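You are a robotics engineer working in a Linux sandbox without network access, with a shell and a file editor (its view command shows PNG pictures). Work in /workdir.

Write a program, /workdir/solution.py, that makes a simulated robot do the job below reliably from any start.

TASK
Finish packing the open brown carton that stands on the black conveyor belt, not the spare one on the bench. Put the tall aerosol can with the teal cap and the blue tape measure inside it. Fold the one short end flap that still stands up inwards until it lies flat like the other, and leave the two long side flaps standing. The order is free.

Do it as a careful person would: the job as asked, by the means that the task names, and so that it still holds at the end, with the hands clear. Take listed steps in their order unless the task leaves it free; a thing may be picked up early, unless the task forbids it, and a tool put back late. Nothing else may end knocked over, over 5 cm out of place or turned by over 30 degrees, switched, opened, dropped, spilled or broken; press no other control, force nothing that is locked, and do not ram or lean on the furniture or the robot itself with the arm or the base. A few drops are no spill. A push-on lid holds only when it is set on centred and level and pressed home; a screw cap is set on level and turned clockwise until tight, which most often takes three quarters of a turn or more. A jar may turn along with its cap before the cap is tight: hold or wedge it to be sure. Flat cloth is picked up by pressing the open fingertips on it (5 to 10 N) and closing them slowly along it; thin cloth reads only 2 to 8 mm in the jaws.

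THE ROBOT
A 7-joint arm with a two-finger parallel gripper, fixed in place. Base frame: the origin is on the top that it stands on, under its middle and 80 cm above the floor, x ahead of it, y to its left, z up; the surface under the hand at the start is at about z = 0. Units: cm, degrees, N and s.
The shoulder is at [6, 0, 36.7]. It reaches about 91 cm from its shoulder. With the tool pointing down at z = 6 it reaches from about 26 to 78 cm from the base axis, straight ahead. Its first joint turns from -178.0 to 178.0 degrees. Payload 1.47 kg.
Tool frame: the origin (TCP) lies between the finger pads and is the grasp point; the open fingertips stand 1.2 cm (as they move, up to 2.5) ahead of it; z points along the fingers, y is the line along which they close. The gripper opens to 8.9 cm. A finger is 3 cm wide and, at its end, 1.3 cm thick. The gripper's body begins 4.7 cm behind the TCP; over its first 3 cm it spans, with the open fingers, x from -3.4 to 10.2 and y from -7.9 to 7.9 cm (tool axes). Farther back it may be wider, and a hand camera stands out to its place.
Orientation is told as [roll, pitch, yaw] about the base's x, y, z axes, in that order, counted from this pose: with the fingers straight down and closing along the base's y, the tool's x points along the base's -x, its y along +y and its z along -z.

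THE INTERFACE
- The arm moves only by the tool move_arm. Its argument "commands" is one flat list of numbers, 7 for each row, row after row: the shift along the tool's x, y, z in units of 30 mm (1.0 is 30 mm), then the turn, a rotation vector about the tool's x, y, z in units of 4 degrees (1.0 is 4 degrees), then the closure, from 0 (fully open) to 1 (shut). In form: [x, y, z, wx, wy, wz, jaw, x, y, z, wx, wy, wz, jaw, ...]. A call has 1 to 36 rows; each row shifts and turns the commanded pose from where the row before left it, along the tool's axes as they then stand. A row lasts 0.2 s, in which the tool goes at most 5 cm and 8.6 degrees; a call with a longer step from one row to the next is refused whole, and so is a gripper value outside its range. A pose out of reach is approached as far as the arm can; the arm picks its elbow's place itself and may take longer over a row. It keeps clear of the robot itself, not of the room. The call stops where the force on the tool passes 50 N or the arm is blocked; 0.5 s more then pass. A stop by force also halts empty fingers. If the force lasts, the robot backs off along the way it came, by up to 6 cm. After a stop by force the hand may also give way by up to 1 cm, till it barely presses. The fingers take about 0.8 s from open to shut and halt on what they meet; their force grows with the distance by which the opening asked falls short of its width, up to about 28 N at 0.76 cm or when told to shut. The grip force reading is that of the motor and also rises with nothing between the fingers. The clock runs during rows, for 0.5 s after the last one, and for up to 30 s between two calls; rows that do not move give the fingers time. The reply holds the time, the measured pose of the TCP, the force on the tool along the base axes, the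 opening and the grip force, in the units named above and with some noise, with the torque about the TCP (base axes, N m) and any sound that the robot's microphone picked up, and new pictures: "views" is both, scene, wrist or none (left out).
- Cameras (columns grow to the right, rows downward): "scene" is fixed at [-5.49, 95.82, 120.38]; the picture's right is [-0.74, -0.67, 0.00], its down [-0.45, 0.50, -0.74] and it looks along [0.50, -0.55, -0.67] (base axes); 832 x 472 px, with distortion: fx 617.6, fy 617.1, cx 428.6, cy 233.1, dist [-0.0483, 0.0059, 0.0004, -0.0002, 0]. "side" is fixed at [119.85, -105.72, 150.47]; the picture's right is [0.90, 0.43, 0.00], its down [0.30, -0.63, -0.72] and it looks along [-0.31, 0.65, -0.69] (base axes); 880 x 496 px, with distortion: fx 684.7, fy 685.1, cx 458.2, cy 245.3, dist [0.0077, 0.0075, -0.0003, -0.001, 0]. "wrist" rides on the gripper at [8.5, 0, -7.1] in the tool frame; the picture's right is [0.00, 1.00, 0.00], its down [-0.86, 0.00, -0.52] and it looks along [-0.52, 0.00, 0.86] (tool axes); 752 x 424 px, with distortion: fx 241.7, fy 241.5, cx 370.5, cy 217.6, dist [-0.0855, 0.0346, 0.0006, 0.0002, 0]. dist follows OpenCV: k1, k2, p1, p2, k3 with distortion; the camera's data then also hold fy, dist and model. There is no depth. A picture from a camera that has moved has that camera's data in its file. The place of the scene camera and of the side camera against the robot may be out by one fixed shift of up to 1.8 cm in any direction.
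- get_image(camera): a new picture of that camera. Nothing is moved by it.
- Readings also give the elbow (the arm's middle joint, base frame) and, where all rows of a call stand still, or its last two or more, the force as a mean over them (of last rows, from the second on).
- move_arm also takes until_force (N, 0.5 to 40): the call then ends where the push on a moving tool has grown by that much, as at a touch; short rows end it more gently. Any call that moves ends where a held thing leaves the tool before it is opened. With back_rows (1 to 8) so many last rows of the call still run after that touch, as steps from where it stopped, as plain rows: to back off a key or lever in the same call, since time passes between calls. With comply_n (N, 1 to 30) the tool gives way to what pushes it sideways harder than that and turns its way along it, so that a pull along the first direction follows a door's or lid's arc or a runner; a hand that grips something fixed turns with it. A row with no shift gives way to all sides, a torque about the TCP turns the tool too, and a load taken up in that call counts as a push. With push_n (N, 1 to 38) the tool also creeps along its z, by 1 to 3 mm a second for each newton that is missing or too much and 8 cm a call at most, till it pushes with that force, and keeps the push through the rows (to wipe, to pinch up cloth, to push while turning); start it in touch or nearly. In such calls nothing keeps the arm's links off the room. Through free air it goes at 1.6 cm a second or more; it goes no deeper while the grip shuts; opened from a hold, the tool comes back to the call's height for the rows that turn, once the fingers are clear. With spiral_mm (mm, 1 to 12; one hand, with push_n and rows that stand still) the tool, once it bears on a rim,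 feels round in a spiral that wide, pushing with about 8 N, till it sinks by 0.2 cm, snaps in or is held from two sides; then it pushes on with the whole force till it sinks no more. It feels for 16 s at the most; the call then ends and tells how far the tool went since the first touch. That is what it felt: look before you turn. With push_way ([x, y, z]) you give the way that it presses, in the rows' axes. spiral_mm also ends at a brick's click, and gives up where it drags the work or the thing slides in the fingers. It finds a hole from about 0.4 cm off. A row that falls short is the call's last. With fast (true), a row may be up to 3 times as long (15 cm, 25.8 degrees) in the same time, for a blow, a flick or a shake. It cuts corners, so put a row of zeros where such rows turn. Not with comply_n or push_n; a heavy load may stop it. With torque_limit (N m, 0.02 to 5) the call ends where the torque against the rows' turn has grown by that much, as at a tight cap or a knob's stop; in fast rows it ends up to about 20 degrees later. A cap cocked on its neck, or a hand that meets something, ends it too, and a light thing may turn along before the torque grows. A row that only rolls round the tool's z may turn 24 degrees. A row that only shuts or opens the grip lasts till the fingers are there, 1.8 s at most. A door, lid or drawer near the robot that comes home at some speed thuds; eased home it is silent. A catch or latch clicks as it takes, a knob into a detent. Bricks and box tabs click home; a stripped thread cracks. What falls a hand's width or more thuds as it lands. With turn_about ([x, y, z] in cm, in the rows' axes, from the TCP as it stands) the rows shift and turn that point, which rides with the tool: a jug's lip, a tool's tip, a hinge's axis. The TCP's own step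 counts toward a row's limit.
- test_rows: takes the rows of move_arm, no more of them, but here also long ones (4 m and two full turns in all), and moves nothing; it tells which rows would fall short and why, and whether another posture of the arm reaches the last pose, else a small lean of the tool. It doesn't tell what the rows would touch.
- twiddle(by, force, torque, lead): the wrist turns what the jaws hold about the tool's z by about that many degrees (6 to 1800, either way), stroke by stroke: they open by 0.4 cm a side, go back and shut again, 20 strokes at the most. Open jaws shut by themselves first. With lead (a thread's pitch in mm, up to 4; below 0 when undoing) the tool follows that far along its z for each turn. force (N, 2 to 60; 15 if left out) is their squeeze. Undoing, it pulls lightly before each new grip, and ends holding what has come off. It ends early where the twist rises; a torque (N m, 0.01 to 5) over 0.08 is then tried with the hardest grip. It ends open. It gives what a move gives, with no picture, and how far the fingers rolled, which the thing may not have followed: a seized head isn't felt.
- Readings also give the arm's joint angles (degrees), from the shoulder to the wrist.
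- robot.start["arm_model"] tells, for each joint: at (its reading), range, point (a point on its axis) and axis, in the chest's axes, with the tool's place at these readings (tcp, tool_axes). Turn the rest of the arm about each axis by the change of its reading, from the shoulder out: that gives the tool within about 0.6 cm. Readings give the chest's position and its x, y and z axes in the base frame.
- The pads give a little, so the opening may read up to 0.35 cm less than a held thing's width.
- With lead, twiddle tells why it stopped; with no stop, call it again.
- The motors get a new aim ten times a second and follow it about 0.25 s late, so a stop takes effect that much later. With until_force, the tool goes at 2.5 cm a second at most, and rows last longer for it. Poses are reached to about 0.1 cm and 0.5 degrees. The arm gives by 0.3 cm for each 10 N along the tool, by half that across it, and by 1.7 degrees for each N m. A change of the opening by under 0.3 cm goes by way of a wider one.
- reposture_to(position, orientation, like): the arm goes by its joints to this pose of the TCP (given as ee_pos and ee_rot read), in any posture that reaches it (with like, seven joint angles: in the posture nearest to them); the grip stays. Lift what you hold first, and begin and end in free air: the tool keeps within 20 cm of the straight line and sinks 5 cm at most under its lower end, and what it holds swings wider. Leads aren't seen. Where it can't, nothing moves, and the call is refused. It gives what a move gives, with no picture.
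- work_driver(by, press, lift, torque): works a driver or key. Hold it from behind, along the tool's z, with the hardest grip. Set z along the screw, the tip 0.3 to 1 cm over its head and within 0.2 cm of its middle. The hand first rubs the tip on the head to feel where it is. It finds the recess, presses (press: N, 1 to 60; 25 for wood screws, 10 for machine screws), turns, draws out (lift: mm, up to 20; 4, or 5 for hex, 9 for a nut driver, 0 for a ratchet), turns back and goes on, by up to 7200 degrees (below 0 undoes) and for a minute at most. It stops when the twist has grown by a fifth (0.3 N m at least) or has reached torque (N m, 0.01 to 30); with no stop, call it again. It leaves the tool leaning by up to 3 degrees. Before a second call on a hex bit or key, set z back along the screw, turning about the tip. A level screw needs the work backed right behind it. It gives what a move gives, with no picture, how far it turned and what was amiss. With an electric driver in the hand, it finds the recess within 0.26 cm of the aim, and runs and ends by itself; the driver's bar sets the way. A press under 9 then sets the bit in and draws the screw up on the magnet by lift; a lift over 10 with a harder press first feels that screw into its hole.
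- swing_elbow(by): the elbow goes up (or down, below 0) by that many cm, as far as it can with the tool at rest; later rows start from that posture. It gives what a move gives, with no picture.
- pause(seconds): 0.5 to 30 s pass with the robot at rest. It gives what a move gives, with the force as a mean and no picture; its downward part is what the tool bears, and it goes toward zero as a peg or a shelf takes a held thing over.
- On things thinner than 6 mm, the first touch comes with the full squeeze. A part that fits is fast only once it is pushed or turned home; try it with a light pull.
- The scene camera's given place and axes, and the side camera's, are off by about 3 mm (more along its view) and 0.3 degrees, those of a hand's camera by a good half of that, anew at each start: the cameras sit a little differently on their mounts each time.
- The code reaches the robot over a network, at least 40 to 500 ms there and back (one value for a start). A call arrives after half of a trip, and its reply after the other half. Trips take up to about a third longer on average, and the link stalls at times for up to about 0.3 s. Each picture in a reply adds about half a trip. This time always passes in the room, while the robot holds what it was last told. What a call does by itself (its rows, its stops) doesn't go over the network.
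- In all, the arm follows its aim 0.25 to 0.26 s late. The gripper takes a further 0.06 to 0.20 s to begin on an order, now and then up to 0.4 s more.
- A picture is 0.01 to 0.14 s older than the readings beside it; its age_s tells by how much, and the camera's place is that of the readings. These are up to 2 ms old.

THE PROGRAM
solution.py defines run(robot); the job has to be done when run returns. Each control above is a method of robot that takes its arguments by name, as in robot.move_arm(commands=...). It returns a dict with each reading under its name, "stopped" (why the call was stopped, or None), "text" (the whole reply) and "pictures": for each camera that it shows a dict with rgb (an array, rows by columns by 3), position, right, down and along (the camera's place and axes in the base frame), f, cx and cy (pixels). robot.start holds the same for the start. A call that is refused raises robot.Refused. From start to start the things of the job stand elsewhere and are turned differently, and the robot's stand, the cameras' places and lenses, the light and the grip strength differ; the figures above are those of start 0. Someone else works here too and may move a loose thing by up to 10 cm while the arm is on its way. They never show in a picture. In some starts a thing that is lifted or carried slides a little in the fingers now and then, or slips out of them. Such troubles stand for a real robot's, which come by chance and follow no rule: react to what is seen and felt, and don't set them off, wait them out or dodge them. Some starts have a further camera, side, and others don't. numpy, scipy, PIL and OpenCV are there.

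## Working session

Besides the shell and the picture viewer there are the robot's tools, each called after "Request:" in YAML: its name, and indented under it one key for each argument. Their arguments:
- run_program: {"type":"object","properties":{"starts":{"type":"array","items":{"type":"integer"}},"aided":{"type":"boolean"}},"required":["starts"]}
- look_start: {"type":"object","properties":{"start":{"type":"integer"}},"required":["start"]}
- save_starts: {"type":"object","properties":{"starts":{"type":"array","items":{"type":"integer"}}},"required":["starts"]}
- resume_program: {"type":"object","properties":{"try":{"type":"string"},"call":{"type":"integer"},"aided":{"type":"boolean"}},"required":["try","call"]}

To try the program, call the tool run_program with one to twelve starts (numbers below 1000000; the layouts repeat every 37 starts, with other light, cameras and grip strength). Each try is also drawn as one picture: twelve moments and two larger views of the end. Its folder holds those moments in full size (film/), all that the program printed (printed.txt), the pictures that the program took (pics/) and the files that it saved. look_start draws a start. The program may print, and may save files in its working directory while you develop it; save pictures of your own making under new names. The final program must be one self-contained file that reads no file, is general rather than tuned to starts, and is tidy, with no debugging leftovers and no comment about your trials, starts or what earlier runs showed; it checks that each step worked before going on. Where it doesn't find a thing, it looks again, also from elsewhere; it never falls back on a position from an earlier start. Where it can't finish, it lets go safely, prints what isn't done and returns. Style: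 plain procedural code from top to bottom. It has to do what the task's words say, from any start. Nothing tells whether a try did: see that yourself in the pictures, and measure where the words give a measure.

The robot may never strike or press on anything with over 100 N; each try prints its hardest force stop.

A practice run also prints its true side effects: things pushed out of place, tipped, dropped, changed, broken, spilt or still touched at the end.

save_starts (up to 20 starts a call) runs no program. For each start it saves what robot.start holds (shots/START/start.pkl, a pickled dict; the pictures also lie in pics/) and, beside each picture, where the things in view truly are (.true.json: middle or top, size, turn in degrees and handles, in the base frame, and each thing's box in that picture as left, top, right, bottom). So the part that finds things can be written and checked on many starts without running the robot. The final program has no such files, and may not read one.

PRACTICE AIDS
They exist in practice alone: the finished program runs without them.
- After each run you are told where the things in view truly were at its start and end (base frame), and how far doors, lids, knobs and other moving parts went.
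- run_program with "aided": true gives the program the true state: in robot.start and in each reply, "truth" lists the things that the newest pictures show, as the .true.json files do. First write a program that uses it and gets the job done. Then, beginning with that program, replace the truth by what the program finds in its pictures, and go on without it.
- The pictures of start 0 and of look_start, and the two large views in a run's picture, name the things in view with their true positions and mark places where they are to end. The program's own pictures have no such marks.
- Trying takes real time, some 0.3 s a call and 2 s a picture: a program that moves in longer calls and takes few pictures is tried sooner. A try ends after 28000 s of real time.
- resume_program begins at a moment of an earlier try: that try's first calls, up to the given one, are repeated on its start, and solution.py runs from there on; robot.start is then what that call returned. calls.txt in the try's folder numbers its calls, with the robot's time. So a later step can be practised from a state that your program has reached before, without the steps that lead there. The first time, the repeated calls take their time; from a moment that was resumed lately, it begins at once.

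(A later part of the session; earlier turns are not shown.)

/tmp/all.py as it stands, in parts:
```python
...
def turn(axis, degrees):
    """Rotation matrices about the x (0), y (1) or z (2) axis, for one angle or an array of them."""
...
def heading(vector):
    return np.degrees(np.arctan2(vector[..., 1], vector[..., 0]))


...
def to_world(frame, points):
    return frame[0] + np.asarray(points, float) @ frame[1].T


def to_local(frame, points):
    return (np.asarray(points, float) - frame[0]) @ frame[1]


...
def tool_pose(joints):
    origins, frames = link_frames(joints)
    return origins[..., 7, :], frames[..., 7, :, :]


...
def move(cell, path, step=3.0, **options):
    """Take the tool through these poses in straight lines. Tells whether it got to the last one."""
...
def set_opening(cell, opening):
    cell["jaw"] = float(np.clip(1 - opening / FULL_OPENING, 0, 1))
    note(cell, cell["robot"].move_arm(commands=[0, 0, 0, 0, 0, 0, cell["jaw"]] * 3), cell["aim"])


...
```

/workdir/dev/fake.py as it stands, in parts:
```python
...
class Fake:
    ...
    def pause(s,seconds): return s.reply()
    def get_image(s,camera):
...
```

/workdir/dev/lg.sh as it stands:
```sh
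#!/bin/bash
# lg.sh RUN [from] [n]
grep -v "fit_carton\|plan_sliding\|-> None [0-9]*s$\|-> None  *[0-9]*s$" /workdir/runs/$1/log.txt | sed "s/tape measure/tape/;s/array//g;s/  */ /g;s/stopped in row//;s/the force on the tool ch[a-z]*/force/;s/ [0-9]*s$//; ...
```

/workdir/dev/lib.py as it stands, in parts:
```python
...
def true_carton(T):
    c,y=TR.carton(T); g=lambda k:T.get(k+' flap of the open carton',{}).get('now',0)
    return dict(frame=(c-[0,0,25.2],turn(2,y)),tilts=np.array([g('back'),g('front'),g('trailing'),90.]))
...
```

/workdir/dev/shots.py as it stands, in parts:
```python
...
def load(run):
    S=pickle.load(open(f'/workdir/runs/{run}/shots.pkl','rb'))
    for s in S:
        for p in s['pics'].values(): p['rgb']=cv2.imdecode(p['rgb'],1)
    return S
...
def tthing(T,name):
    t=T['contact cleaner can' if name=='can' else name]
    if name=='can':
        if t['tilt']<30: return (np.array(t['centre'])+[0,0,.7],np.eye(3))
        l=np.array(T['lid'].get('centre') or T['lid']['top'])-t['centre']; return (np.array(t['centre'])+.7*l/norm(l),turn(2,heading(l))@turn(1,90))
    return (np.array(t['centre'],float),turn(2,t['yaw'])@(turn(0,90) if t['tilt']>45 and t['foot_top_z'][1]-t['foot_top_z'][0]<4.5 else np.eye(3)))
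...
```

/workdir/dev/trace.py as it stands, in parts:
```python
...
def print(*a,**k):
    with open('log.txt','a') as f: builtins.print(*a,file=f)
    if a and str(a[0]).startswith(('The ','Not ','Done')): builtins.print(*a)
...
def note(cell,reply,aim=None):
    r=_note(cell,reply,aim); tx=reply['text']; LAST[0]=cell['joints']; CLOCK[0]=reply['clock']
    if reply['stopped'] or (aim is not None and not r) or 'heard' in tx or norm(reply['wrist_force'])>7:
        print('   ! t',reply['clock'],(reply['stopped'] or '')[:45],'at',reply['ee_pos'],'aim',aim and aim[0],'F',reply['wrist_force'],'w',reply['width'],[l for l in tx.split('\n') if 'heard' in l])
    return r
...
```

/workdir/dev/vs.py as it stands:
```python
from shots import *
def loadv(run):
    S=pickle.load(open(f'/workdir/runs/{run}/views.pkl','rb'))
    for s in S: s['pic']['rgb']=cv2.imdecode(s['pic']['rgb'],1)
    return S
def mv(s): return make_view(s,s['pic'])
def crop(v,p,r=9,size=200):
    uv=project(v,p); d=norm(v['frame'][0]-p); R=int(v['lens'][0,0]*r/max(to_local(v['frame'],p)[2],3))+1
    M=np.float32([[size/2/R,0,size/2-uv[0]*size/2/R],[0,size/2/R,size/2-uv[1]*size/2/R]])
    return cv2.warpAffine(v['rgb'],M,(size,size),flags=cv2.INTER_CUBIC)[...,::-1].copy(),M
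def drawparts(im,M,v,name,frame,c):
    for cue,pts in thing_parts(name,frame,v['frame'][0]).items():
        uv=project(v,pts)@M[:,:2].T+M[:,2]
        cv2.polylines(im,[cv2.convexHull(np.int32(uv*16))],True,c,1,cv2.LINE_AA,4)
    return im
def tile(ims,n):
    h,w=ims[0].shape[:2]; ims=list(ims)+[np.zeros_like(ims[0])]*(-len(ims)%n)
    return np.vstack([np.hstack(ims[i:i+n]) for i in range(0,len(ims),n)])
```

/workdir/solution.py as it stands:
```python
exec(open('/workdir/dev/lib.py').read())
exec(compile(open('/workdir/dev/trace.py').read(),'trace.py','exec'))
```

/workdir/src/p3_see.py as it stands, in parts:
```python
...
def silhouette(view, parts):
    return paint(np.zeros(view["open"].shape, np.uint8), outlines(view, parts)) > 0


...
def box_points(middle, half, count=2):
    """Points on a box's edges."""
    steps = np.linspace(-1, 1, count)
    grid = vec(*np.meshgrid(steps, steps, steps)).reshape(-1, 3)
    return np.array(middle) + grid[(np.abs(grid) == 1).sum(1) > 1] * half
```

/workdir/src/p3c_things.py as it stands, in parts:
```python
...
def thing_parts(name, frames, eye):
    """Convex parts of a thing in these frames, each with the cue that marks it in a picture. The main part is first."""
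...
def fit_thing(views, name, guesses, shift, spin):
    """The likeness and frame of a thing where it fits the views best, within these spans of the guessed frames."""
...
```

View /workdir/m/in1.png

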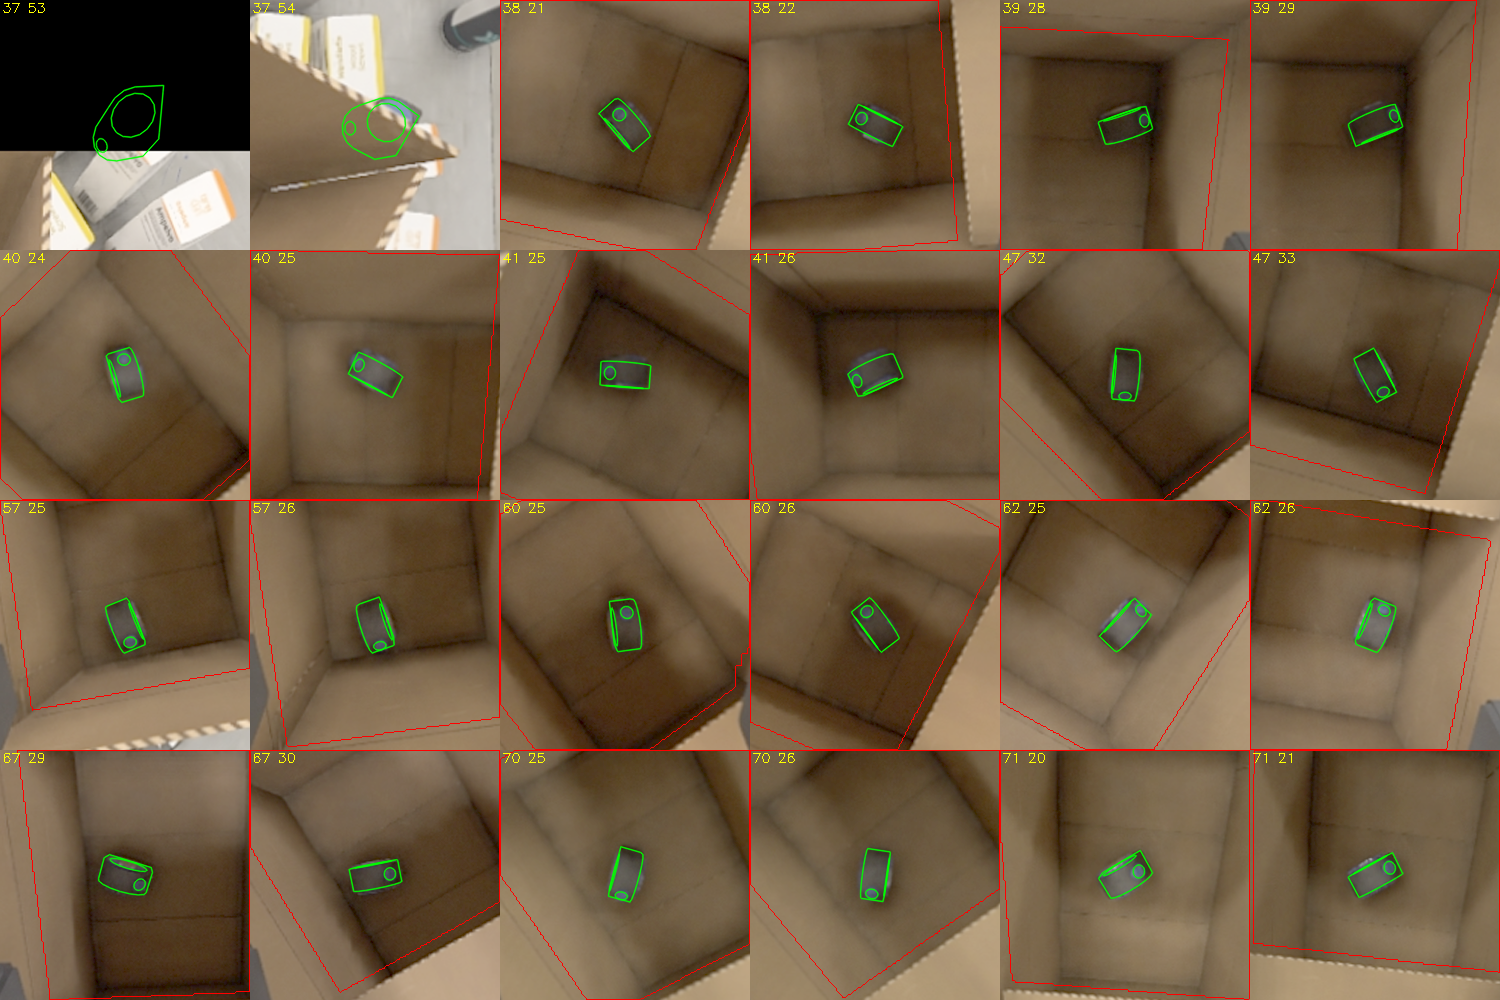

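```bash
cd /workdir/dev; export OMP_NUM_THREADS=1; cat > t8.py <<'EOF'
from vs import *
np.set_printoptions(precision=2)
DS=pickle.load(open('/workdir/m/inside.pkl','rb'))
G={}
for s in DS: G.setdefault((s['run'],round(s['t']/25)),[]).append(s)
seen=set()
for k in range(0,len(DS)-1):
    a,b=DS[k],DS[k+1]
    if a['run']!=b['run'] or b['i']!=a['i']+1 or (a['run'],a['i']) in seen: continue
    seen.add((b['run'],b['i']))
    V=[mv(a),mv(b)]; fr=a['carton']['frame']
    for v in V: v['open']&=silhouette(v,[to_world(fr, box_points((-5.7, 0, 25.2), (11, 10.8, 0), 4))])
    N='tape measure'; f=tthing(a['T'],N)
    if np.abs(to_local(fr,f[0])).max()>18: continue
    l,g=fit_thing(V,N,[f],2,30)
    bl=[v['blue'][silhouette(v,[thing_parts(N,f,v['frame'][0])['dark']])].mean() for v in V]
    print(a['run'][9:],a['i'],l,(g[0]-f[0]),np.array(bl),'light',np.exp(np.median(V[0]['light'][V[0]['open']])).round())
EOF
python t8.py
```

```text
38 21 0.51005435 [0.12 0.24 0.  ] [0.04 0.03] light 35.0
38 38 0.6900609 [0.05 0.25 0.  ] [0.04 0.06] light 30.0
38 79 0.6802387 [0.22 0.17 0.  ] [0.03 0.06] light 29.0
38 119 0.67334175 [0.16 0.24 0.  ] [0.02 0.07] light 33.0
38 165 0.59875727 [0.09 0.14 0.  ] [0.07 0.09] light 28.0
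39 28 0.04264573 [ 0.39 -0.86  0.  ] [0.   0.01] light 27.0
39 47 0.0016843767 [ 0.07 -0.97  0.  ] [0. 0.] light 27.0
39 84 0.03359709 [ 0.2  -0.71  0.  ] [0. 0.] light 25.0
40 24 0.771031 [-0.4   0.39  0.  ] [0.08 0.07] light 34.0
40 36 0.7403087 [-0.1   0.44  0.  ] [0.09 0.08] light 34.0
41 25 0.7884607 [0.55 0.09 0.  ] [0.06 0.05] light 27.0
41 37 0.7737005 [ 0.54 -0.21  0.  ] [0.07 0.04] light 27.0
47 32 0.21744306 [0.01 0.04 0.  ] [0.01 0.01] light 29.0
47 57 0.10418534 [0.06 0.05 0.  ] [0.   0.01] light 29.0
47 92 0.18741761 [0.3  0.14 0.  ] [0.   0.02] light 29.0
57 25 0.5934303 [-0.1  0.1  0. ] [0.03 0.03] light 29.0
57 42 0.19999461 [ 0.89 -0.58  0.  ] [0.02 0.03] light 30.0
60 25 0.533785 [ 0.14 -0.08  0.  ] [0.05 0.02] light 31.0
60 53 0.63390726 [-0.1  -0.08  0.  ] [0.03 0.05] light 28.0
60 90 0.6782051 [0.11 0.16 0.  ] [0.05 0.05] light 29.0
60 106 0.70345265 [0.15 0.58 0.  ] [0.06 0.06] light 29.0
62 25 0.76496065 [ 0.42 -0.02  0.  ] [0.06 0.08] light 40.0
62 37 0.6280093 [-0.5  -0.23  0.  ] [0.06 0.01] light 44.0
67 29 0.13289467 [ 0.07 -0.09  0.  ] [0.   0.01] light 38.0
67 63 0.44151074 [ 0.24 -0.01  0.  ] [0.03 0.02] light 38.0
67 111 0.78208894 [0.19 0.04 0.  ] [0.04 0.05] light 27.0
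70 25 0.7381848 [ 0.1  -0.01  0.  ] [0.05 0.06] light 33.0
70 67 0.84701467 [0.24 0.16 0.  ] [0.15 0.17] light 41.0
71 20 0.7715899 [-0.2   0.06  0.  ] [0.09 0.08] light 42.0
71 35 0.78409195 [-0.06 -0.09  0.  ] [0.1  0.08] light 32.0
71 51 0.7665981 [-0.36 -0.24  0.  ] [0.1 0.1] light 31.0
```

```bash
cd /workdir; bash dev/lg.sh 013_start37 | grep -v "fit_thing\|thing_stays" | sed -n '8,75p' | cut -c1-110
```

```text
 102 plan_packing cost 3.5 -3.8 -4.5 7.3 72.5 -25. 50.6 23.2
102 can_work_here False
102 slide_carton False
 131 spot_thing tape 74.0 -10.0 41.0 6.0 76.0 42.0 -15.0 22.0
 151 find_at tape True at 73.2 -10.1 3.4 up 0. 0. 1. err 0. 0. 0.1 1
 157 plan_grasp tape cost 3.5 -37.8 -0.6 10. 
The tape slipped out of the fingers.
 ! t 183.6 15: the held thing left the to at 66.8 -9.22 20.46 aim 63.4 -8.6 22.8 F 0.4 0.4 1.9 w 0.0 
 184 pick tape False
 201 find_at tape True at 71.5 -7.4 1.6 up 0. 1. 0. err 0.1 -0.1 0. -59
 207 plan_grasp tape cost 9.1 -5.9 -2.5 0.5
 ! t 227.9 3: force at 71.42 -7.44 6.43 aim 71.5 -7.4 2.4 F -0.3 -0.6 0.2 w 8.89 
 230 pick tape False
 247 find_at tape True at 71.5 -7.4 1.6 up 0. 1. 0. err 0.1 -0.1 0. -59
 252 plan_grasp tape cost 7.7 -68.6 1.4 0. 
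 ! t 262.9 7: force at 71.66 -7.29 13.02 aim 71.5 -7.4 10.4 F 0.0 -0.3 0.8 w 8.89 
 264 pick tape False
 281 find_at tape True at 71.5 -7.3 1.6 up 0. 1. 0. err 0.1 0. 0. -59
 286 plan_grasp tape cost 7.5 -72.7 -0.9 2. 
 ! t 302.4 7: force at 71.41 -7.29 13.03 aim 71.4 -7.3 10.4 F 0.0 0.3 0.6 w 8.89 
 304 pick tape False
 320 find_at tape True at 71.6 -7.5 1.6 up 0. 1. 0. err 0.2 -0.2 0. -59
 325 plan_grasp tape cost 8.5 -73.6 5.6 0. 
 ! t 341.3 7: force at 71.69 -7.63 13.12 aim 71.6 -7.5 10.4 F -0.5 0.5 1.1 w 8.89 
 343 pick tape False
 363 find_at tape True at 71.5 -7.3 1.6 up 0. 1. 0. err 0.1 0. 0. -59
 369 plan_grasp tape cost 7.1 -68.5 -1.2 0. 
 ! t 379.7 7: force at 71.69 -7.29 12.98 aim 71.5 -7.3 10.4 F -0.5 0.0 0.7 w 8.89 
 381 pick tape False
 398 find_at tape True at 71.5 -7.3 1.6 up 0. 1. 0. err 0.1 0. 0. -59
 404 plan_grasp tape cost 7.3 -69.1 -0.7 0. 
 ! t 420.1 7: force at 71.69 -7.3 12.97 aim 71.5 -7.3 10.4 F 0.1 0.8 2.4 w 8.89 
 422 pick tape False
 439 find_at tape True at 71.5 -7.3 1.6 up 0. 1. 0. err 0.1 -0. 0. -59
 444 plan_grasp tape cost 7.0 -67.2 -1.5 2.1
 ! t 460.0 7: force at 71.25 -7.27 12.95 aim 71.4 -7.3 10.4 F -0.5 -1.6 0.7 w 8.89 
 462 pick tape False
 478 find_at tape True at 71.6 -7.3 1.6 up 0. 1. 0. err 0.2 0. 0. -59
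 483 plan_grasp tape cost 7.3 -70.4 -1.3 0. 
 ! t 498.7 6: force at 71.44 -7.2 12.95 aim 71.6 -7.3 10.4 F 0.1 0.7 0.3 w 8.89 
 500 pick tape False
 517 find_at tape True at 71.5 -7.3 1.6 up 0. 1. 0. err 0.1 -0. 0. -59
 523 plan_grasp tape cost 7.1 -67.6 -2.2 3.7
 ! t 538.6 7: force at 71.07 -7.3 12.98 aim 71.3 -7.3 10.4 F 0.0 0.4 -0.7 w 8.89 
 541 pick tape False
 550 find_inside tape False at 71.5 -7.3 1.6 up 0. 1. 0. err 0.1 -0. 0. -59
550 pack tape False
 566 spot_thing can 85.0 -21.0
 586 find_at can True at 85.4 -21. 8.8 up 0. 0. 1. err 0. -0.2 0. 0
 591 plan_grasp can cost 3.8 0. 32. 1.7
 618 pick can True
 618 plan_parking cost -1.3 28.2 6.2 0. 69.8 0.6 78.9 4.6
 ! t 636.0 11: force at 72.6 -19.63 15.45 aim 72.7 -19.7 13.6 F -0.5 0.0 -1.0 w 6.48 
 655 find_at can True at 72.7 -19.7 8.8 up 0. 0. 1. err -0. -0.1 0. 0
 661 plan_grasp can cost 1.9 0.8 0.2 4.4
 689 pick can True
 689 plan_packing cost -2.9 3.4 1.1 0. -114.6 -2.8 -3.7 29.7
 697 carton_stays True at 13.4 0.1 62 -2.1 -1.4 3.5 err 0.4 -0.7 0.9 0.5
 ! t 716.1 at 56.64 44.33 17.92 aim 56.6 44.1 17.8 F 0.2 0.0 0.2 w 6.47 heard: pop thud
 ! t 722.1 at 56.64 44.02 13.87 aim 56.6 44.1 13.8 F -0.2 -0.2 0.1 w 8.08 heard: thud
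 735 find_inside can False at 56.5 44. 9.1 up 0. -0.1 1. err -7.6 -8.7 4.4 72 WRONG REST
 752 spot_thing can 
 786 spot_thing can 56.0 42.0
 812 find_at can False at 56.5 44. 9.1 up 0. -0.1 1. err -7.6 -8.7 4.4 72 WRONG REST
 823 find_inside can False at 56.5 44. 9.1 up 0. -0.1 1. err -7.6 -8.7 4.4 72 WRONG REST
 841 spot_thing can 
 873 spot_thing can 56.0 41.0 68.0 58.0
 900 find_at can False at 56.5 44. 9.1 up 0. -0.1 1. err -7.6 -8.7 4.4 72 WRONG REST
```

```bash
cd /workdir/dev; export OMP_NUM_THREADS=1; python - <<'EOF'
from vs import *
np.set_printoptions(precision=2)
for f in sorted(glob.glob('/workdir/runs/*/views.pkl')+glob.glob('/workdir/runs/*/shots.pkl')):
    S=pickle.load(open(f,'rb')); o=[];tw=[]
    for s in S:
        if s['held'] and s['held'][0]=='tape measure': tw.append(s['width'])
        if s['held'] and s['held'][0]=='can' and 'lid' in s['T'] and 'centre' in s['T']['lid']:
            l=np.array(s['T']['lid']['centre']); c=np.array(s['T']['contact cleaner can']['centre']); u=(l-c)/norm(l-c)
            p,R=tool_pose(s['joints']); top=l+2.3*u
            o.append('d%.1f x%.1f a%.0f t%.0f w%.2f'%((top-p)@u,to_local((p,R),l)[0],np.degrees(np.arccos(-u@R[:,2])),np.degrees(np.arccos(u[2])),s['width']))
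    if o: print(f.split('/')[3],tw[:1],' | '.join(o[:4]))
EOF
grep -h "finger_force\|grip force" /workdir/runs/013_start37/calls.txt | head -2 | cut -c1-300; sed -n '200,203p' /workdir/runs/013_start37/calls.txt | cut -c1-250
```

```text
009_start0 [7.17] d3.1 x-0.0 a2 t6 w6.56
009_start3 [3.22] d4.0 x-0.1 a0 t5 w6.63
010_start1 [6.72] d3.8 x0.2 a3 t8 w6.54
010_start10 [] d0.6 x0.2 a2 t0 w6.45
010_start12 [3.18] d3.3 x0.2 a4 t25 w6.56
010_start2 [3.21] d4.0 x-0.2 a0 t29 w6.65
010_start20 [3.21] d3.9 x-0.1 a0 t11 w6.62
010_start23 [3.19] d4.0 x0.2 a0 t4 w6.55
010_start30 [3.2] d4.0 x-0.3 a0 t12 w6.58
010_start33 [3.21] d3.9 x-0.2 a0 t38 w6.64
010_start34 [3.21] d4.1 x0.1 a1 t7 w6.76
010_start4 [3.19] d3.9 x0.0 a0 t11 w6.62
010_start6 [3.2] d3.4 x-0.0 a1 t6 w6.58
010_start9 [3.2] d3.9 x-0.0 a0 t0 w6.59
012_start0 [] d4.0 x0.3 a1 t17 w6.70
012_start3 [] d4.1 x0.4 a0 t4 w6.78
012_start30 [] d4.0 x0.3 a3 t9 w6.63
012_start33 [7.24] d3.7 x0.6 a1 t1 w6.50
013_start37 [] d3.3 x0.1 a1 t27 w6.51
013_start38 [3.17] d3.9 x0.2 a0 t11 w6.57
013_start39 [3.21] d3.8 x-0.3 a1 t40 w6.61
013_start40 [3.19] d4.0 x-0.1 a1 t25 w6.57
013_start41 [3.2] d3.8 x-0.2 a1 t1 w6.60
013_start47 [3.21] d3.8 x-0.1 a3 t5 w6.58
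013_start57 [3.21] d3.8 x-0.2 a0 t36 w6.56
013_start62 [7.19] d3.9 x-0.2 a1 t1 w6.60
013_start67 [3.22] d3.8 x-0.2 a0 t15 w6.61
013_start70 [3.2] d-1.0 x-1.2 a29 t29 w6.47 | d-1.0 x-1.2 a29 t41 w6.47 | d-0.9 x-1.1 a30 t16 w6.47 | d-1.0 x-1.2 a30 t23 w6.47
013_start71 [3.21] d3.6 x0.0 a0 t13 w6.56 | d3.6 x-0.0 a0 t26 w6.51 | d3.7 x0.1 a1 t12 w6.51 | d3.5 x0.1 a2 t44 w6.51
200 398.8 s reposture_to
201 400.3 s pause
202 400.6 s get_image
203 404.5 s move_arm
```

```bash
cd /workdir/dev; export OMP_NUM_THREADS=1; python - <<'EOF'
from vs import *
S=loadv('013_start70'); ims=[]
for i in (34,35,36,37,38,39,40,41):
    s=S[i]; im=s['pic']['rgb'][...,::-1].copy(); cv2.putText(im,f"{i} {s['tag']} {s['t']}",(2,24),0,.9,(0,255,255),2); ims.append(cv2.resize(im,(376,212),interpolation=cv2.INTER_AREA))
    c=true_carton(s['T']); print(i,tool_pose(s['joints'])[0],s['T']['contact cleaner can']['centre'],c['frame'][0],round(heading(c['frame'][1][:,0])))
cv2.imwrite('/workdir/m/c70.png',tile(ims,4))
EOF
bash lg.sh 013_start70 | grep -v "fit_thing\|thing_stays" | awk '/find_at can/{f=1} f' | head -14
```

```text
34 [ 66.7 -20.   33.1] [66.8, -19.9, 7.5] [39.3 23.7  0. ] -136
35 [ 66.6 -20.1  21. ] [66.8, -19.9, 7.5] [39.3 23.7  0. ] -136
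36 [46.4 29.1 56. ] [51.1, 29.4, 46.6] [35.3 28.5  2.1] -136
37 [24.4 40.2 57. ] [29.0, 35.5, 48.7] [29.5 39.1  2.1] -136
38 [32.5 14.3 58.6] [33.4, 16.7, 48.4] [33.  32.   2.6] -135
39 [47.4 31.6 59.6] [44.7, 29.2, 49.7] [39.2 23.8  0. ] -136
40 [47.4 31.6 59.6] [44.7, 29.2, 49.7] [39.2 23.8  0. ] -136
41 [47.4 31.6 59.6] [44.7, 29.2, 49.7] [39.2 23.8  0. ] -136
 296 find_at can True at 66.7 -20. 8.2 up 0. 0. 1. err -0.1 -0.1 0. 0
 302 plan_grasp can cost 1.8 0.2 -0. 0. 
 330 pick can True
 330 plan_packing cost -3.3 -3.1 0.8 0. 150.8 0. -61.7 0.1
 397 find_carton True at 44.6 -11.3 179 0.7 0.8 4.1 err 0.4 1.8 0.2 1.1
 407 carton_stays True at 44.6 -11.3 179 0.7 0.8 4.1 err 0.4 1.8 0.2 1.1
 ! t 414.8 8: force at 46.36 29.08 41.92 aim 46.4 29.2 17. F -0.2 -0.3 -3.9 w 6.47 
 417 plan_packing cost -3.2 -3.7 0.4 0. -134.6 2.5 -34.8 0. 
 429 carton_stays True at 44.6 -11.3 179 0.7 0.8 4.1 err 0.4 1.8 0.2 47.4
 ! t 439.0 8: force at 46.27 29.86 42.21 aim 46.3 30. 17.1 F -0.5 0.4 -3.4 w 6.47 
 441 plan_packing cost -3.3 -2.8 1.4 0. 152.5 0.7 -89.4 0. 
 453 carton_stays True at 44.6 -11.3 179 0.7 0.8 4.1 err 0.4 1.8 0.2 62.2
 ! t 463.1 8: force at 46.35 28.6 41.6 aim 46.5 28.6 17. F 0.4 -1.0 -2.5 w 6.47 
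 465 plan_packing cost -3.1 -1.4 2.5 0. 89.3 0.1 -77.8 7. 
```

View /workdir/m/c70.png

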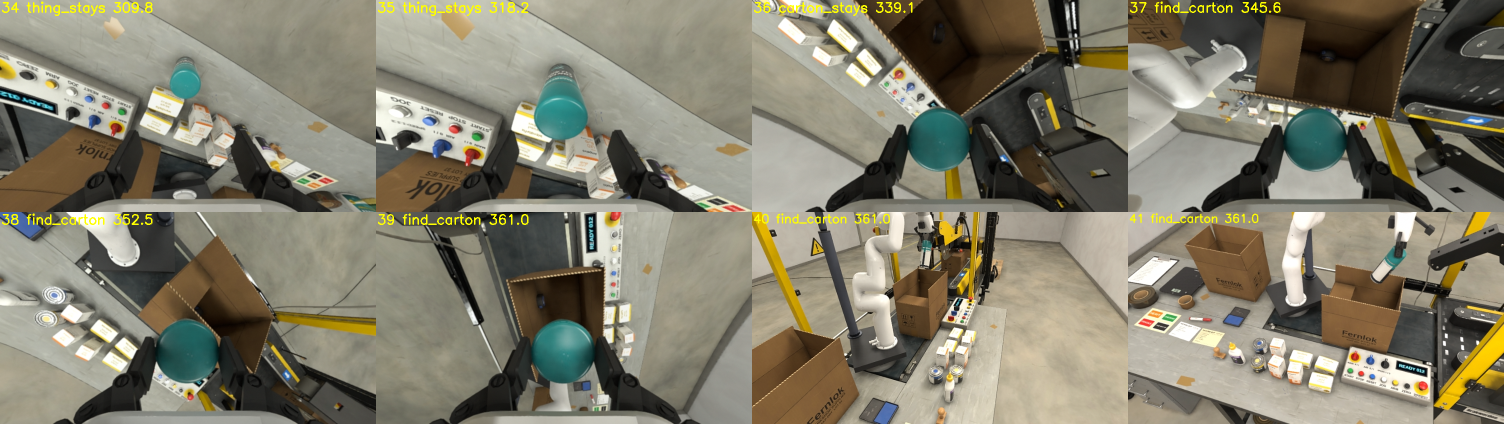

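```bash
cd /workdir; bash dev/lg.sh 013_start40 | grep "can" | head -8; awk '$2>225 && $2<275' runs/013_start40/calls.txt | tr '\n' ';'
cat > dev/x1.py <<'EOF'
exec(open('/workdir/dev/lib.py').read())
def run(robot):
    cell={"robot":robot,"jaw":0.0,"held":None}; note(cell,robot.start)
    class R:
        def __getattr__(s,n):
            def g(**k):
                r=getattr(robot,n)(**k); cell['r']=r
                h=[l for l in r['text'].split('\n') if 'heard' in l]
                if h: print('  ',h,r['clock'])
                return r
            return g
    cell['robot']=R()
    def st(tag):
        r=cell['robot'].pause(seconds=1.5); print(tag,np.round(r['ee_pos'],2).tolist(),'F',r['wrist_force'],'M',r['moment'],'w',r['width'],r['finger_force'])
    p,Rm=cell['aim']; st('free')
    xy=np.array([65.4,-20.9,0]); 
    move(cell,[(xy+14*UP,Rm)]); move(cell,[(xy+10.5*UP,Rm)],step=.15,until_force=2); st('touch'); z=cell['pose'][0][2]
    for d in (17-z-.15,3.9,3.0,1.5):
        low=xy+(17-d)*UP; move(cell,[(low,Rm)]); set_opening(cell,0); st('d%.1f'%d); move(cell,[(low+5*UP,Rm)]); st(' up')
        for ax in (0,1):
            for a in (20,40,55):
                move(cell,[(low+7*UP,Rm@turn(ax,a if ax==0 else -a))]); cell['robot'].pause(seconds=4)
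                if a==55: st('  ax%d %d'%(ax,a))
            move(cell,[(low+5*UP,Rm)])
        move(cell,[(low-UP,Rm)],step=.25,until_force=3); st(' down'); set_opening(cell,8.9)
EOF
cp solution.py dev/loader.py; cp dev/x1.py solution.py
```

```text
83 can_work_here True
 259 spot_thing can 66.0 -20.0 79.0 -12.0 69.0 -35.0
 282 fit_thing can 10 180 0.760
 282 fit_thing can 1 180 0.761
 282 find_at can True at 65.5 -21. 8.2 up 0. 0. 1. err 0.1 -0.1 0. 0
 290 plan_grasp can cost 1.8 0.4 0. 0. 
 298 fit_thing can 0 0 0.810
 298 fit_thing can 4 20 0.836
97 226.4 s move_arm;98 228.1 s reposture_to;99 229.7 s pause;100 230.2 s get_image;101 233.6 s reposture_to;102 235.1 s pause;103 235.7 s get_image;104 238.5 s move_arm;105 240.0 s pause;106 240.5 s get_image;107 242.5 s pause;108 243.1 s get_image;109 246.1 s reposture_to;110 247.9 s reposture_to;111 249.8 s reposture_to;112 252.2 s reposture_to;113 253.8 s reposture_to;114 255.3 s pause;115 255.9 s get_image;116 258.1 s reposture_to;117 259.6 s reposture_to;118 261.3 s pause;119 261.8 s get_image;120 264.3 s reposture_to;121 266.0 s reposture_to;122 267.6 s pause;123 268.1 s get_image;124 270.4 s reposture_to;125 272.9 s reposture_to;126 274.5 s pause;127 274.9 s get_image;
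```

```bash
cd /workdir; awk '$2>290 && $2<320' runs/013_start40/calls.txt | tr '\n' ';'
```

```text
133 290.6 s move_arm;134 293.7 s reposture_to;135 295.8 s reposture_to;136 298.2 s reposture_to;137 299.7 s pause;138 300.2 s get_image;139 307.1 s move_arm;140 308.7 s pause;141 309.1 s get_image;142 314.6 s move_arm;143 316.8 s move_arm;
```

Request:
resume_program:
  try: "013_start40"
  call: 139

```text
start 40: the program ran to its end; ended at 599 s after 102 calls; force stops 1, the hardest at 52 N; side effects: lube/cap on the floor; lube/cap was pushed out of place; lube/cap came off; lube/cap was dropped, not set down; picture: runs/014_start40/film.png
truly, at the start (base frame, cm): contact cleaner can middle [65.4, -20.9, 7.5], turned 158.0 degrees; open carton top [38.4, 30.2, 0.8], turned 22.0 degrees; tape measure middle [46.9, -41.2, 2.7], turned -60.0 degrees; trailing flap of the open carton middle [22.2, 23.6, 30.9], turned to 3.0 degrees (shut 90.0, open 0.0)
truly, at the end (base frame, cm): contact cleaner can middle [66.1, -21.0, 7.5], turned 174.0 degrees; open carton top [38.5, 30.2, 0.8], turned 22.0 degrees; tape measure middle [32.1, 32.8, 4.1], turned 176.0 degrees; trailing flap of the open carton middle [22.3, 23.7, 30.9], turned to 3.0 degrees (shut 90.0, open 0.0); box of wood screws middle [55.1, -14.1, 2.0], turned 48.0 degrees; light bulb box middle [46.2, -23.6, 5.3], turned 53.0 degrees; start button middle [57.3, 1.4, 6.0], slid to -0.0 (shut 0.0, open 0.5); box of wood screws middle [48.4, -7.4, 2.0], turned 41.0 degrees; stop button middle [61.2, 5.3, 6.0], slid to -0.0 (shut 0.0, open 0.5); light bulb box middle [38.8, -30.3, 5.3], turned 39.0 degrees; box of wood screws middle [38.5, -17.3, 2.0], turned 47.0 degrees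; reset button middle [65.1, 9.2, 6.0], slid to -0.0 (shut 0.0, open 0.5); main switch middle [51.6, 7.8, 6.6], turned to 90.0 degrees (shut 0.0, open 90.0); jog button middle [68.9, 13.1, 6.0], slid to -0.0 (shut 0.0, open 0.5); air valve middle [57.3, 13.4, 6.6], turned to 90.0 degrees (shut 0.0, open 90.0); light bulb box middle [28.9, -26.1, 5.3], turned 49.0 degrees
truly, parts that move: trailing flap of the open carton turns from 90 (shut) to 0 (open) degrees: 3 at the start, 3 to 3 on the way, 3 at the end; front flap of the open carton turns from 90 (shut) to 0 (open) degrees: -2 at the start, -2 to -2 on the way, -2 at the end; start button slides from 0 (shut) to 5 (open) mm: -0 at the start, -0 to -0 on the way, -0 at the end; main switch turns from 0 (shut) to 90 (open) degrees: 90 at the start, 90 to 90 on the way, 90 at the end; leading flap of the open carton turns from 90 (shut) to 0 (open) degrees: 89.9 at the start, 89.5 to 92.7 on the way, 89.5 at the end; stop button slides from 0 (shut) to 5 (open) mm: -0 at the start, -0 to -0 on the way, -0 at the end; air valve turns from 0 (shut) to 90 (open) degrees: 90 at the start, 90 to 90 on the way, 90 at the end; reset button slides from 0 (shut) to 5 (open) mm: -0 at the start, -0 to -0 on the way, -0 at the end
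free [65.42, -20.88, 21.07] F [-0.6, -0.1, 0.9] M [0.0, -0.01, 0.0] w 8.87 0.1
touch [65.5, -20.9, 12.29] F [-0.6, 0.5, 0.8] M [-0.01, -0.04, 0.01] w 8.87 0.1
d4.6 [65.38, -20.98, 12.59] F [0.7, 1.0, 2.8] M [0.01, -0.19, 0.01] w 7.19 24.8
 up [65.63, -20.91, 17.23] F [-0.1, 0.2, -2.2] M [-0.01, 0.02, 0.0] w 7.12 23.0
  ax0 55 [65.49, -21.07, 19.42] F [-0.6, 0.2, -3.8] M [-0.18, 0.05, 0.02] w 6.75 25.3
  ax1 55 [65.39, -20.98, 19.42] F [0.8, -0.1, -3.2] M [0.0, -0.08, 0.03] w 6.65 22.7
 down [65.67, -21.11, 13.43] F [0.1, -0.1, -3.0] M [0.02, -0.01, 0.02] w 6.65 27.6
d3.9 [65.44, -20.92, 13.33] F [-0.5, 1.3, 0.8] M [0.05, -0.01, -0.02] w 5.83 26.2
 up [65.69, -20.85, 18.51] F [0.3, -1.0, -0.1] M [-0.02, -0.01, 0.02] w 0.0 21.2
  ax0 55 [65.44, -20.9, 20.09] F [-0.2, -0.3, 0.7] M [0.01, -0.03, -0.05] w 0.0 21.0
  ax1 55 [64.78, -20.61, 20.34] F [-7.6, 3.1, 37.0] M [0.0, 0.03, -0.02] w 0.0 21.9
 down [66.57, -21.49, 20.49] F [0.6, 0.2, 0.8] M [-0.01, -0.01, -0.02] w 0.0 21.1
   ['heard: pop'] 450.6
d3.0 [65.63, -20.85, 14.37] F [1.2, 0.3, 7.0] M [0.02, 0.02, -0.01] w 6.44 27.3
 up [65.39, -20.81, 19.02] F [0.0, -0.4, 0.1] M [0.02, 0.01, -0.01] w 6.44 28.2
  ax0 55 [65.38, -20.93, 21.07] F [0.4, 0.2, -0.1] M [0.0, 0.0, 0.0] w 6.44 27.9
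  ax1 55 [64.94, -20.74, 20.97] F [0.1, 0.9, 0.1] M [0.02, 0.02, -0.02] w 6.44 27.6
 down [65.47, -20.9, 14.64] F [0.8, 0.1, 0.3] M [-0.01, 0.0, -0.02] w 6.44 27.2
d1.5 [65.53, -20.86, 15.54] F [0.4, 0.6, 0.1] M [-0.01, 0.0, 0.0] w 6.51 27.7
 up [65.51, -20.77, 20.52] F [-0.2, -0.5, -0.1] M [-0.02, 0.0, 0.02] w 6.51 27.8
  ax0 55 [65.49, -20.89, 22.49] F [-0.3, 0.5, 0.2] M [0.05, -0.03, -0.03] w 6.51 27.8
  ax1 55 [65.3, -20.71, 22.17] F [-0.7, -1.2, 0.9] M [0.01, -0.04, -0.05] w 6.51 27.6
 down [66.12, -21.11, 19.37] F [-0.8, 0.6, -0.1] M [0.0, 0.03, 0.0] w 6.51 27.5
   ['heard: thud, thud'] 598.4
```

```bash
cd /workdir; python - <<'EOF'
s=open('dev/x1.py').read()
a=s.index("    move(cell,[(xy+14*UP")
s=s[:a]+'''    low=xy+(17-2.8)*UP; move(cell,[(low,Rm)]); set_opening(cell,0); move(cell,[(low+5*UP,Rm)]); st(' up'); cell['robot'].pause(seconds=30)
    for a in (10,20,30,40,50,65,80):
        for ax,sg in ((0,1),(1,1)):
            if ax==1 and a>30: continue
            move(cell,[(low+6*UP,Rm@turn(ax,a*sg))]); cell['robot'].pause(seconds=12); st('  ax%d %d'%(ax,a))
            if cell['r']['wrist_force'][2]>-.8: return
'''
open('solution.py','w').write(s)
EOF
```

```text
(no output)
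```

Request:
resume_program:
  try: "013_start40"
  call: 139

```text
start 40: the program ran to its end; ended at 347 s after 9 calls; force stops 0; side effects: lube/cap was pushed out of place; lube/cap came off; lube/cap is still touched; picture: runs/015_start40/film.png
truly, at the start (base frame, cm): contact cleaner can middle [65.4, -20.9, 7.5], turned 158.0 degrees; open carton top [38.4, 30.2, 0.8], turned 22.0 degrees; tape measure middle [46.9, -41.2, 2.7], turned -60.0 degrees; trailing flap of the open carton middle [22.2, 23.6, 30.9], turned to 3.0 degrees (shut 90.0, open 0.0)
truly, at the end (base frame, cm): contact cleaner can middle [65.4, -20.9, 7.5], turned 158.0 degrees; open carton top [38.5, 30.2, 0.8], turned 22.0 degrees; tape measure middle [32.1, 32.8, 4.1], turned 176.0 degrees; trailing flap of the open carton middle [22.3, 23.7, 30.9], turned to 3.0 degrees (shut 90.0, open 0.0); lid middle [65.4, -21.0, 20.8], turned 158.0 degrees; box of wood screws middle [55.1, -14.1, 2.0], turned 48.0 degrees; light bulb box middle [46.2, -23.6, 5.3], turned 53.0 degrees; start button middle [57.3, 1.4, 6.0], slid to -0.0 (shut 0.0, open 0.5); box of wood screws middle [48.4, -7.4, 2.0], turned 41.0 degrees; stop button middle [61.2, 5.3, 6.0], slid to -0.0 (shut 0.0, open 0.5); light bulb box middle [38.8, -30.3, 5.3], turned 39.0 degrees; box of wood screws middle [38.5, -17.3, 2.0], turned 47.0 degrees; reset button middle [65.1, 9.2, 6.0], slid to -0.0 (shut 0.0, open 0.5); main switch middle [51.6, 7.8, 6.6], turned to 90.0 degrees (shut 0.0, open 90.0); jog button middle [68.9, 13.1, 6.0], slid to -0.0 (shut 0.0, open 0.5); air valve middle [57.3, 13.4, 6.6], turned to 90.0 degrees (shut 0.0, open 90.0)
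truly, parts that move: trailing flap of the open carton turns from 90 (shut) to 0 (open) degrees: 3 at the start, 3 to 3 on the way, 3 at the end; start button slides from 0 (shut) to 5 (open) mm: -0 at the start, -0 to -0 on the way, -0 at the end; stop button slides from 0 (shut) to 5 (open) mm: -0 at the start, -0 to -0 on the way, -0 at the end; reset button slides from 0 (shut) to 5 (open) mm: -0 at the start, -0 to -0 on the way, -0 at the end; main switch turns from 0 (shut) to 90 (open) degrees: 90 at the start, 90 to 90 on the way, 90 at the end; jog button slides from 0 (shut) to 5 (open) mm: -0 at the start, -0 to -0 on the way, -0 at the end; air valve turns from 0 (shut) to 90 (open) degrees: 90 at the start, 90 to 90 on the way, 90 at the end
free [65.42, -20.88, 21.07] F [-0.6, -0.1, 0.9] M [0.0, -0.01, 0.0] w 8.87 0.1
   ['heard: pop'] 294.0
 up [65.45, -20.97, 19.26] F [0.0, 0.4, -1.1] M [-0.01, 0.0, 0.01] w 6.61 27.8
  ax0 10 [65.54, -20.95, 20.32] F [0.6, -0.5, 0.0] M [0.03, 0.01, -0.01] w 6.61 27.6
```

```bash
cd /workdir; python - <<'EOF'
s=open('dev/x1.py').read()
a=s.index("    move(cell,[(xy+14*UP")
s=s[:a]+'''    for d in (4.0,0.8,1.5,2.0,3.7,3.4,2.4):
        low=xy+(17-d)*UP; move(cell,[(low,Rm)],step=1); set_opening(cell,0); st('d%.1f'%d); move(cell,[(low+5*UP,Rm)],step=2)
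        if cell['width']<6: return
        move(cell,[(low+7*UP,Rm@turn(0,45))]); cell['robot'].pause(seconds=8); st('  tilt')
        if cell['r']['wrist_force'][2]>-1: return
        move(cell,[(low+5*UP,Rm)]); move(cell,[(low+20*UP,Rm),(low+4*UP,Rm)],step=4.8)
        move(cell,[(low-UP,Rm)],step=.25,until_force=2); print('  down %.2f w %.2f'%(cell['pose'][0][2]-low[2],cell['width'])); set_opening(cell,8.9)
'''
open('solution.py','w').write(s)
EOF
```

```text
(no output)
```

Request:
resume_program:
  try: "013_start40"
  call: 139

```text
start 40: the program ran to its end; ended at 535 s after 78 calls; force stops 0; side effects: none; picture: runs/016_start40/film.png
truly, at the start (base frame, cm): contact cleaner can middle [65.4, -20.9, 7.5], turned 158.0 degrees; open carton top [38.4, 30.2, 0.8], turned 22.0 degrees; tape measure middle [46.9, -41.2, 2.7], turned -60.0 degrees; trailing flap of the open carton middle [22.2, 23.6, 30.9], turned to 3.0 degrees (shut 90.0, open 0.0)
truly, at the end (base frame, cm): contact cleaner can middle [65.2, -20.9, 7.5], turned 157.0 degrees; open carton top [38.5, 30.2, 0.8], turned 22.0 degrees; tape measure middle [32.1, 32.8, 4.1], turned 176.0 degrees; trailing flap of the open carton middle [22.3, 23.7, 30.9], turned to 3.0 degrees (shut 90.0, open 0.0); lid middle [65.2, -20.9, 14.7], turned 157.0 degrees; box of wood screws middle [55.1, -14.1, 2.0], turned 48.0 degrees; light bulb box middle [46.2, -23.6, 5.3], turned 53.0 degrees; box of wood screws middle [48.4, -7.4, 2.0], turned 41.0 degrees; start button middle [57.3, 1.4, 6.0], slid to -0.0 (shut 0.0, open 0.5); stop button middle [61.2, 5.3, 6.0], slid to -0.0 (shut 0.0, open 0.5); light bulb box middle [38.8, -30.3, 5.3], turned 39.0 degrees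; box of wood screws middle [38.5, -17.3, 2.0], turned 47.0 degrees; reset button middle [65.1, 9.2, 6.0], slid to -0.0 (shut 0.0, open 0.5); main switch middle [51.6, 7.8, 6.6], turned to 90.0 degrees (shut 0.0, open 90.0); jog button middle [68.9, 13.1, 6.0], slid to -0.0 (shut 0.0, open 0.5); air valve middle [57.3, 13.4, 6.6], turned to 90.0 degrees (shut 0.0, open 90.0)
truly, parts that move: trailing flap of the open carton turns from 90 (shut) to 0 (open) degrees: 3 at the start, 3 to 3 on the way, 3 at the end; start button slides from 0 (shut) to 5 (open) mm: -0 at the start, -0 to -0 on the way, -0 at the end; stop button slides from 0 (shut) to 5 (open) mm: -0 at the start, -0 to -0 on the way, -0 at the end; reset button slides from 0 (shut) to 5 (open) mm: -0 at the start, -0 to -0 on the way, -0 at the end; main switch turns from 0 (shut) to 90 (open) degrees: 90 at the start, 90 to 90 on the way, 90 at the end; jog button slides from 0 (shut) to 5 (open) mm: -0 at the start, -0 to -0 on the way, -0 at the end; air valve turns from 0 (shut) to 90 (open) degrees: 90 at the start, 90 to 90 on the way, 90 at the end
free [65.42, -20.88, 21.07] F [-0.6, -0.1, 0.9] M [0.0, -0.01, 0.0] w 8.87 0.1
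d4.0 [65.51, -20.86, 13.02] F [-1.2, -0.6, 2.3] M [-0.02, -0.01, -0.01] w 6.69 27.4
  tilt [65.49, -21.02, 19.93] F [0.6, -0.5, -3.0] M [-0.1, 0.05, -0.01] w 6.63 27.3
  down 0.06 w 6.63
d0.8 [65.53, -20.92, 16.3] F [-0.3, -0.5, 0.7] M [-0.02, 0.04, 0.0] w 6.59 27.3
  tilt [65.47, -21.0, 23.22] F [-0.2, -0.1, -2.7] M [-0.2, 0.02, -0.01] w 6.59 27.4
  down 0.13 w 6.59
d1.5 [65.35, -20.79, 15.51] F [-0.1, -1.3, 0.3] M [-0.04, -0.03, -0.04] w 6.55 27.9
  tilt [65.43, -20.93, 22.45] F [0.0, -0.3, -3.2] M [-0.19, 0.06, 0.0] w 6.55 27.6
  down 0.00 w 6.55
d2.0 [65.35, -20.9, 14.94] F [-0.2, -0.6, -0.2] M [0.0, 0.01, -0.02] w 6.56 28.0
  tilt [65.41, -20.78, 22.04] F [0.2, 0.7, -3.3] M [-0.2, 0.04, -0.01] w 6.56 27.9
  down -0.03 w 6.56
d3.7 [65.36, -20.94, 13.18] F [0.5, 0.7, 1.1] M [0.04, -0.02, 0.01] w 6.53 27.6
  tilt [65.35, -20.79, 20.27] F [0.2, -0.6, -2.9] M [-0.13, 0.0, -0.02] w 6.53 27.5
  down -0.11 w 6.53
d3.4 [65.37, -20.9, 13.67] F [-0.2, 0.0, 0.4] M [0.1, -0.01, 0.01] w 6.56 27.9
  tilt [65.25, -20.98, 20.62] F [0.1, 0.2, -3.5] M [-0.16, 0.07, 0.01] w 6.56 28.5
  down 0.06 w 6.56
d2.4 [65.43, -20.89, 14.68] F [-0.8, 0.5, 0.0] M [-0.01, 0.02, -0.02] w 6.57 28.2
  tilt [65.46, -20.98, 21.6] F [0.3, 0.7, -2.6] M [-0.19, 0.07, 0.0] w 6.57 27.5
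  down 0.11 w 6.57
```

```bash
cd /workdir; python - <<'EOF'
s=open('dev/x1.py').read()
a=s.index("    move(cell,[(xy+14*UP")
s=s[:a]+'''    for short in (.25,.4,.55,.76):
      for d in (2.6,2.8,3.0,3.2):
        low=xy+(17-d)*UP; move(cell,[(low,Rm)],step=1); set_opening(cell,6.6-short); move(cell,[(low+5*UP,Rm)],step=2)
        move(cell,[(low+7*UP,Rm@turn(0,25))]); r=cell['robot'].pause(seconds=6)
        if r['wrist_force'][2]>-1: print('lost',short,d); return
        move(cell,[(low+5*UP,Rm)]); move(cell,[(low+20*UP,Rm),(low+4*UP,Rm)],step=4.8)
        move(cell,[(low-UP,Rm)],step=.25,until_force=2); print(short,d,'grip',r['finger_force'],'down %.2f w %.2f'%(cell['pose'][0][2]-low[2],cell['width'])); set_opening(cell,8.9)
'''
open('solution.py','w').write(s)
EOF
```

```text
(no output)
```

Request:
resume_program:
  try: "013_start40"
  call: 139

```text
start 40: the program ran to its end; ended at 441 s after 51 calls; force stops 0; side effects: lube on the floor; lube/cap was pushed out of place; bulb was pushed out of place; lube/cap came off; lube/cap is still touched; picture: runs/017_start40/film.png
truly, at the start (base frame, cm): contact cleaner can middle [65.4, -20.9, 7.5], turned 158.0 degrees; open carton top [38.4, 30.2, 0.8], turned 22.0 degrees; tape measure middle [46.9, -41.2, 2.7], turned -60.0 degrees; trailing flap of the open carton middle [22.2, 23.6, 30.9], turned to 3.0 degrees (shut 90.0, open 0.0)
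truly, at the end (base frame, cm): contact cleaner can middle [64.4, -55.2, -77.3], turned 54.0 degrees; open carton top [38.5, 30.2, 0.8], turned 22.0 degrees; tape measure middle [32.1, 32.8, 4.1], turned 176.0 degrees; trailing flap of the open carton middle [22.3, 23.7, 30.9], turned to 3.0 degrees (shut 90.0, open 0.0); lid middle [65.4, -21.1, 21.6], turned 158.0 degrees; box of wood screws middle [55.0, -14.0, 2.0], turned 47.0 degrees; light bulb box middle [45.3, -27.0, 5.3], turned 12.0 degrees; start button middle [57.3, 1.4, 6.0], slid to -0.0 (shut 0.0, open 0.5); box of wood screws middle [48.4, -7.4, 2.0], turned 41.0 degrees; stop button middle [61.2, 5.3, 6.0], slid to -0.0 (shut 0.0, open 0.5); light bulb box middle [38.7, -30.4, 5.3], turned 38.0 degrees; box of wood screws middle [38.5, -17.3, 2.0], turned 47.0 degrees; reset button middle [65.1, 9.2, 6.0], slid to -0.0 (shut 0.0, open 0.5); main switch middle [51.6, 7.8, 6.6], turned to 90.0 degrees (shut 0.0, open 90.0); jog button middle [68.9, 13.1, 6.0], slid to -0.0 (shut 0.0, open 0.5); air valve middle [57.3, 13.4, 6.6], turned to 90.0 degrees (shut 0.0, open 90.0)
truly, parts that move: trailing flap of the open carton turns from 90 (shut) to 0 (open) degrees: 3 at the start, 3 to 3 on the way, 3 at the end; start button slides from 0 (shut) to 5 (open) mm: -0 at the start, -0 to -0 on the way, -0 at the end; stop button slides from 0 (shut) to 5 (open) mm: -0 at the start, -0 to -0 on the way, -0 at the end; reset button slides from 0 (shut) to 5 (open) mm: -0 at the start, -0 to -0 on the way, -0 at the end; main switch turns from 0 (shut) to 90 (open) degrees: 90 at the start, 90 to 90 on the way, 90 at the end; jog button slides from 0 (shut) to 5 (open) mm: -0 at the start, -0 to -0 on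 the way, -0 at the end; air valve turns from 0 (shut) to 90 (open) degrees: 90 at the start, 90 to 90 on the way, 90 at the end
free [65.42, -20.88, 21.07] F [-0.6, -0.1, 0.9] M [0.0, -0.01, 0.0] w 8.87 0.1
0.25 2.6 grip 8.1 down 0.10 w 6.61
0.25 2.8 grip 8.4 down 0.06 w 6.60
0.25 3.0 grip 8.6 down 0.05 w 6.59
0.25 3.2 grip 8.0 down -0.04 w 6.63
0.4 2.6 grip 12.9 down -0.12 w 6.62
   ['heard: pop'] 431.1
   ['heard: thud'] 433.2
lost 0.4 2.8
```

```bash
cd /workdir; awk '$2>222 && $2<238' runs/013_start71/calls.txt | tr '\n' ';'; echo; awk '$2>316 && $2<332' runs/013_start70/calls.txt | tr '\n' ';'
cat > dev/x2.py <<'EOF'
exec(open('/workdir/dev/lib.py').read())
DEPTH_,SHORT=3.9,.25
def run(robot):
    cell={"robot":robot,"jaw":0.0,"held":None}; note(cell,robot.start)
    p,Rm=cell['aim']; xy=p*[1,1,0]
    def st():
        r=robot.get_image(camera='wrist'); T={t['name']:t for t in r['truth']}
        if 'lid' not in T or 'contact cleaner can' not in T: return 'unseen'
        l=np.array(T['lid']['centre']); c=np.array(T['contact cleaner can']['centre']); u=(l-c)/norm(l-c)
        return 'd%.1f t%.0f g%.1f'%((l+2.3*u-cell['pose'][0])@u,np.degrees(np.arccos(u[2])),norm(l-c))
    low=xy+(17-DEPTH_)*UP; move(cell,[(low,Rm)],step=1); set_opening(cell,6.6-SHORT); o=[st()]
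    move(cell,[(low+20*UP,Rm)],step=2); o.append(st())
    for k in range(6):
        R=turn(2,25*(k%2==0)); move(cell,[(R@low+40*UP-R@[10,0,0],R@Rm)],step=3); o.append(st())
        if cell['width']<5: break
    print(' | '.join(o),cell['width'])
EOF
cp dev/x2.py solution.py
```

```text
126 224.6 s move_arm;127 225.8 s pause;128 226.1 s get_image;129 231.0 s move_arm;130 232.7 s move_arm;131 236.4 s move_arm;
150 318.2 s move_arm;151 319.6 s pause;152 320.1 s get_image;153 325.2 s move_arm;154 327.1 s move_arm;155 330.8 s move_arm;
```

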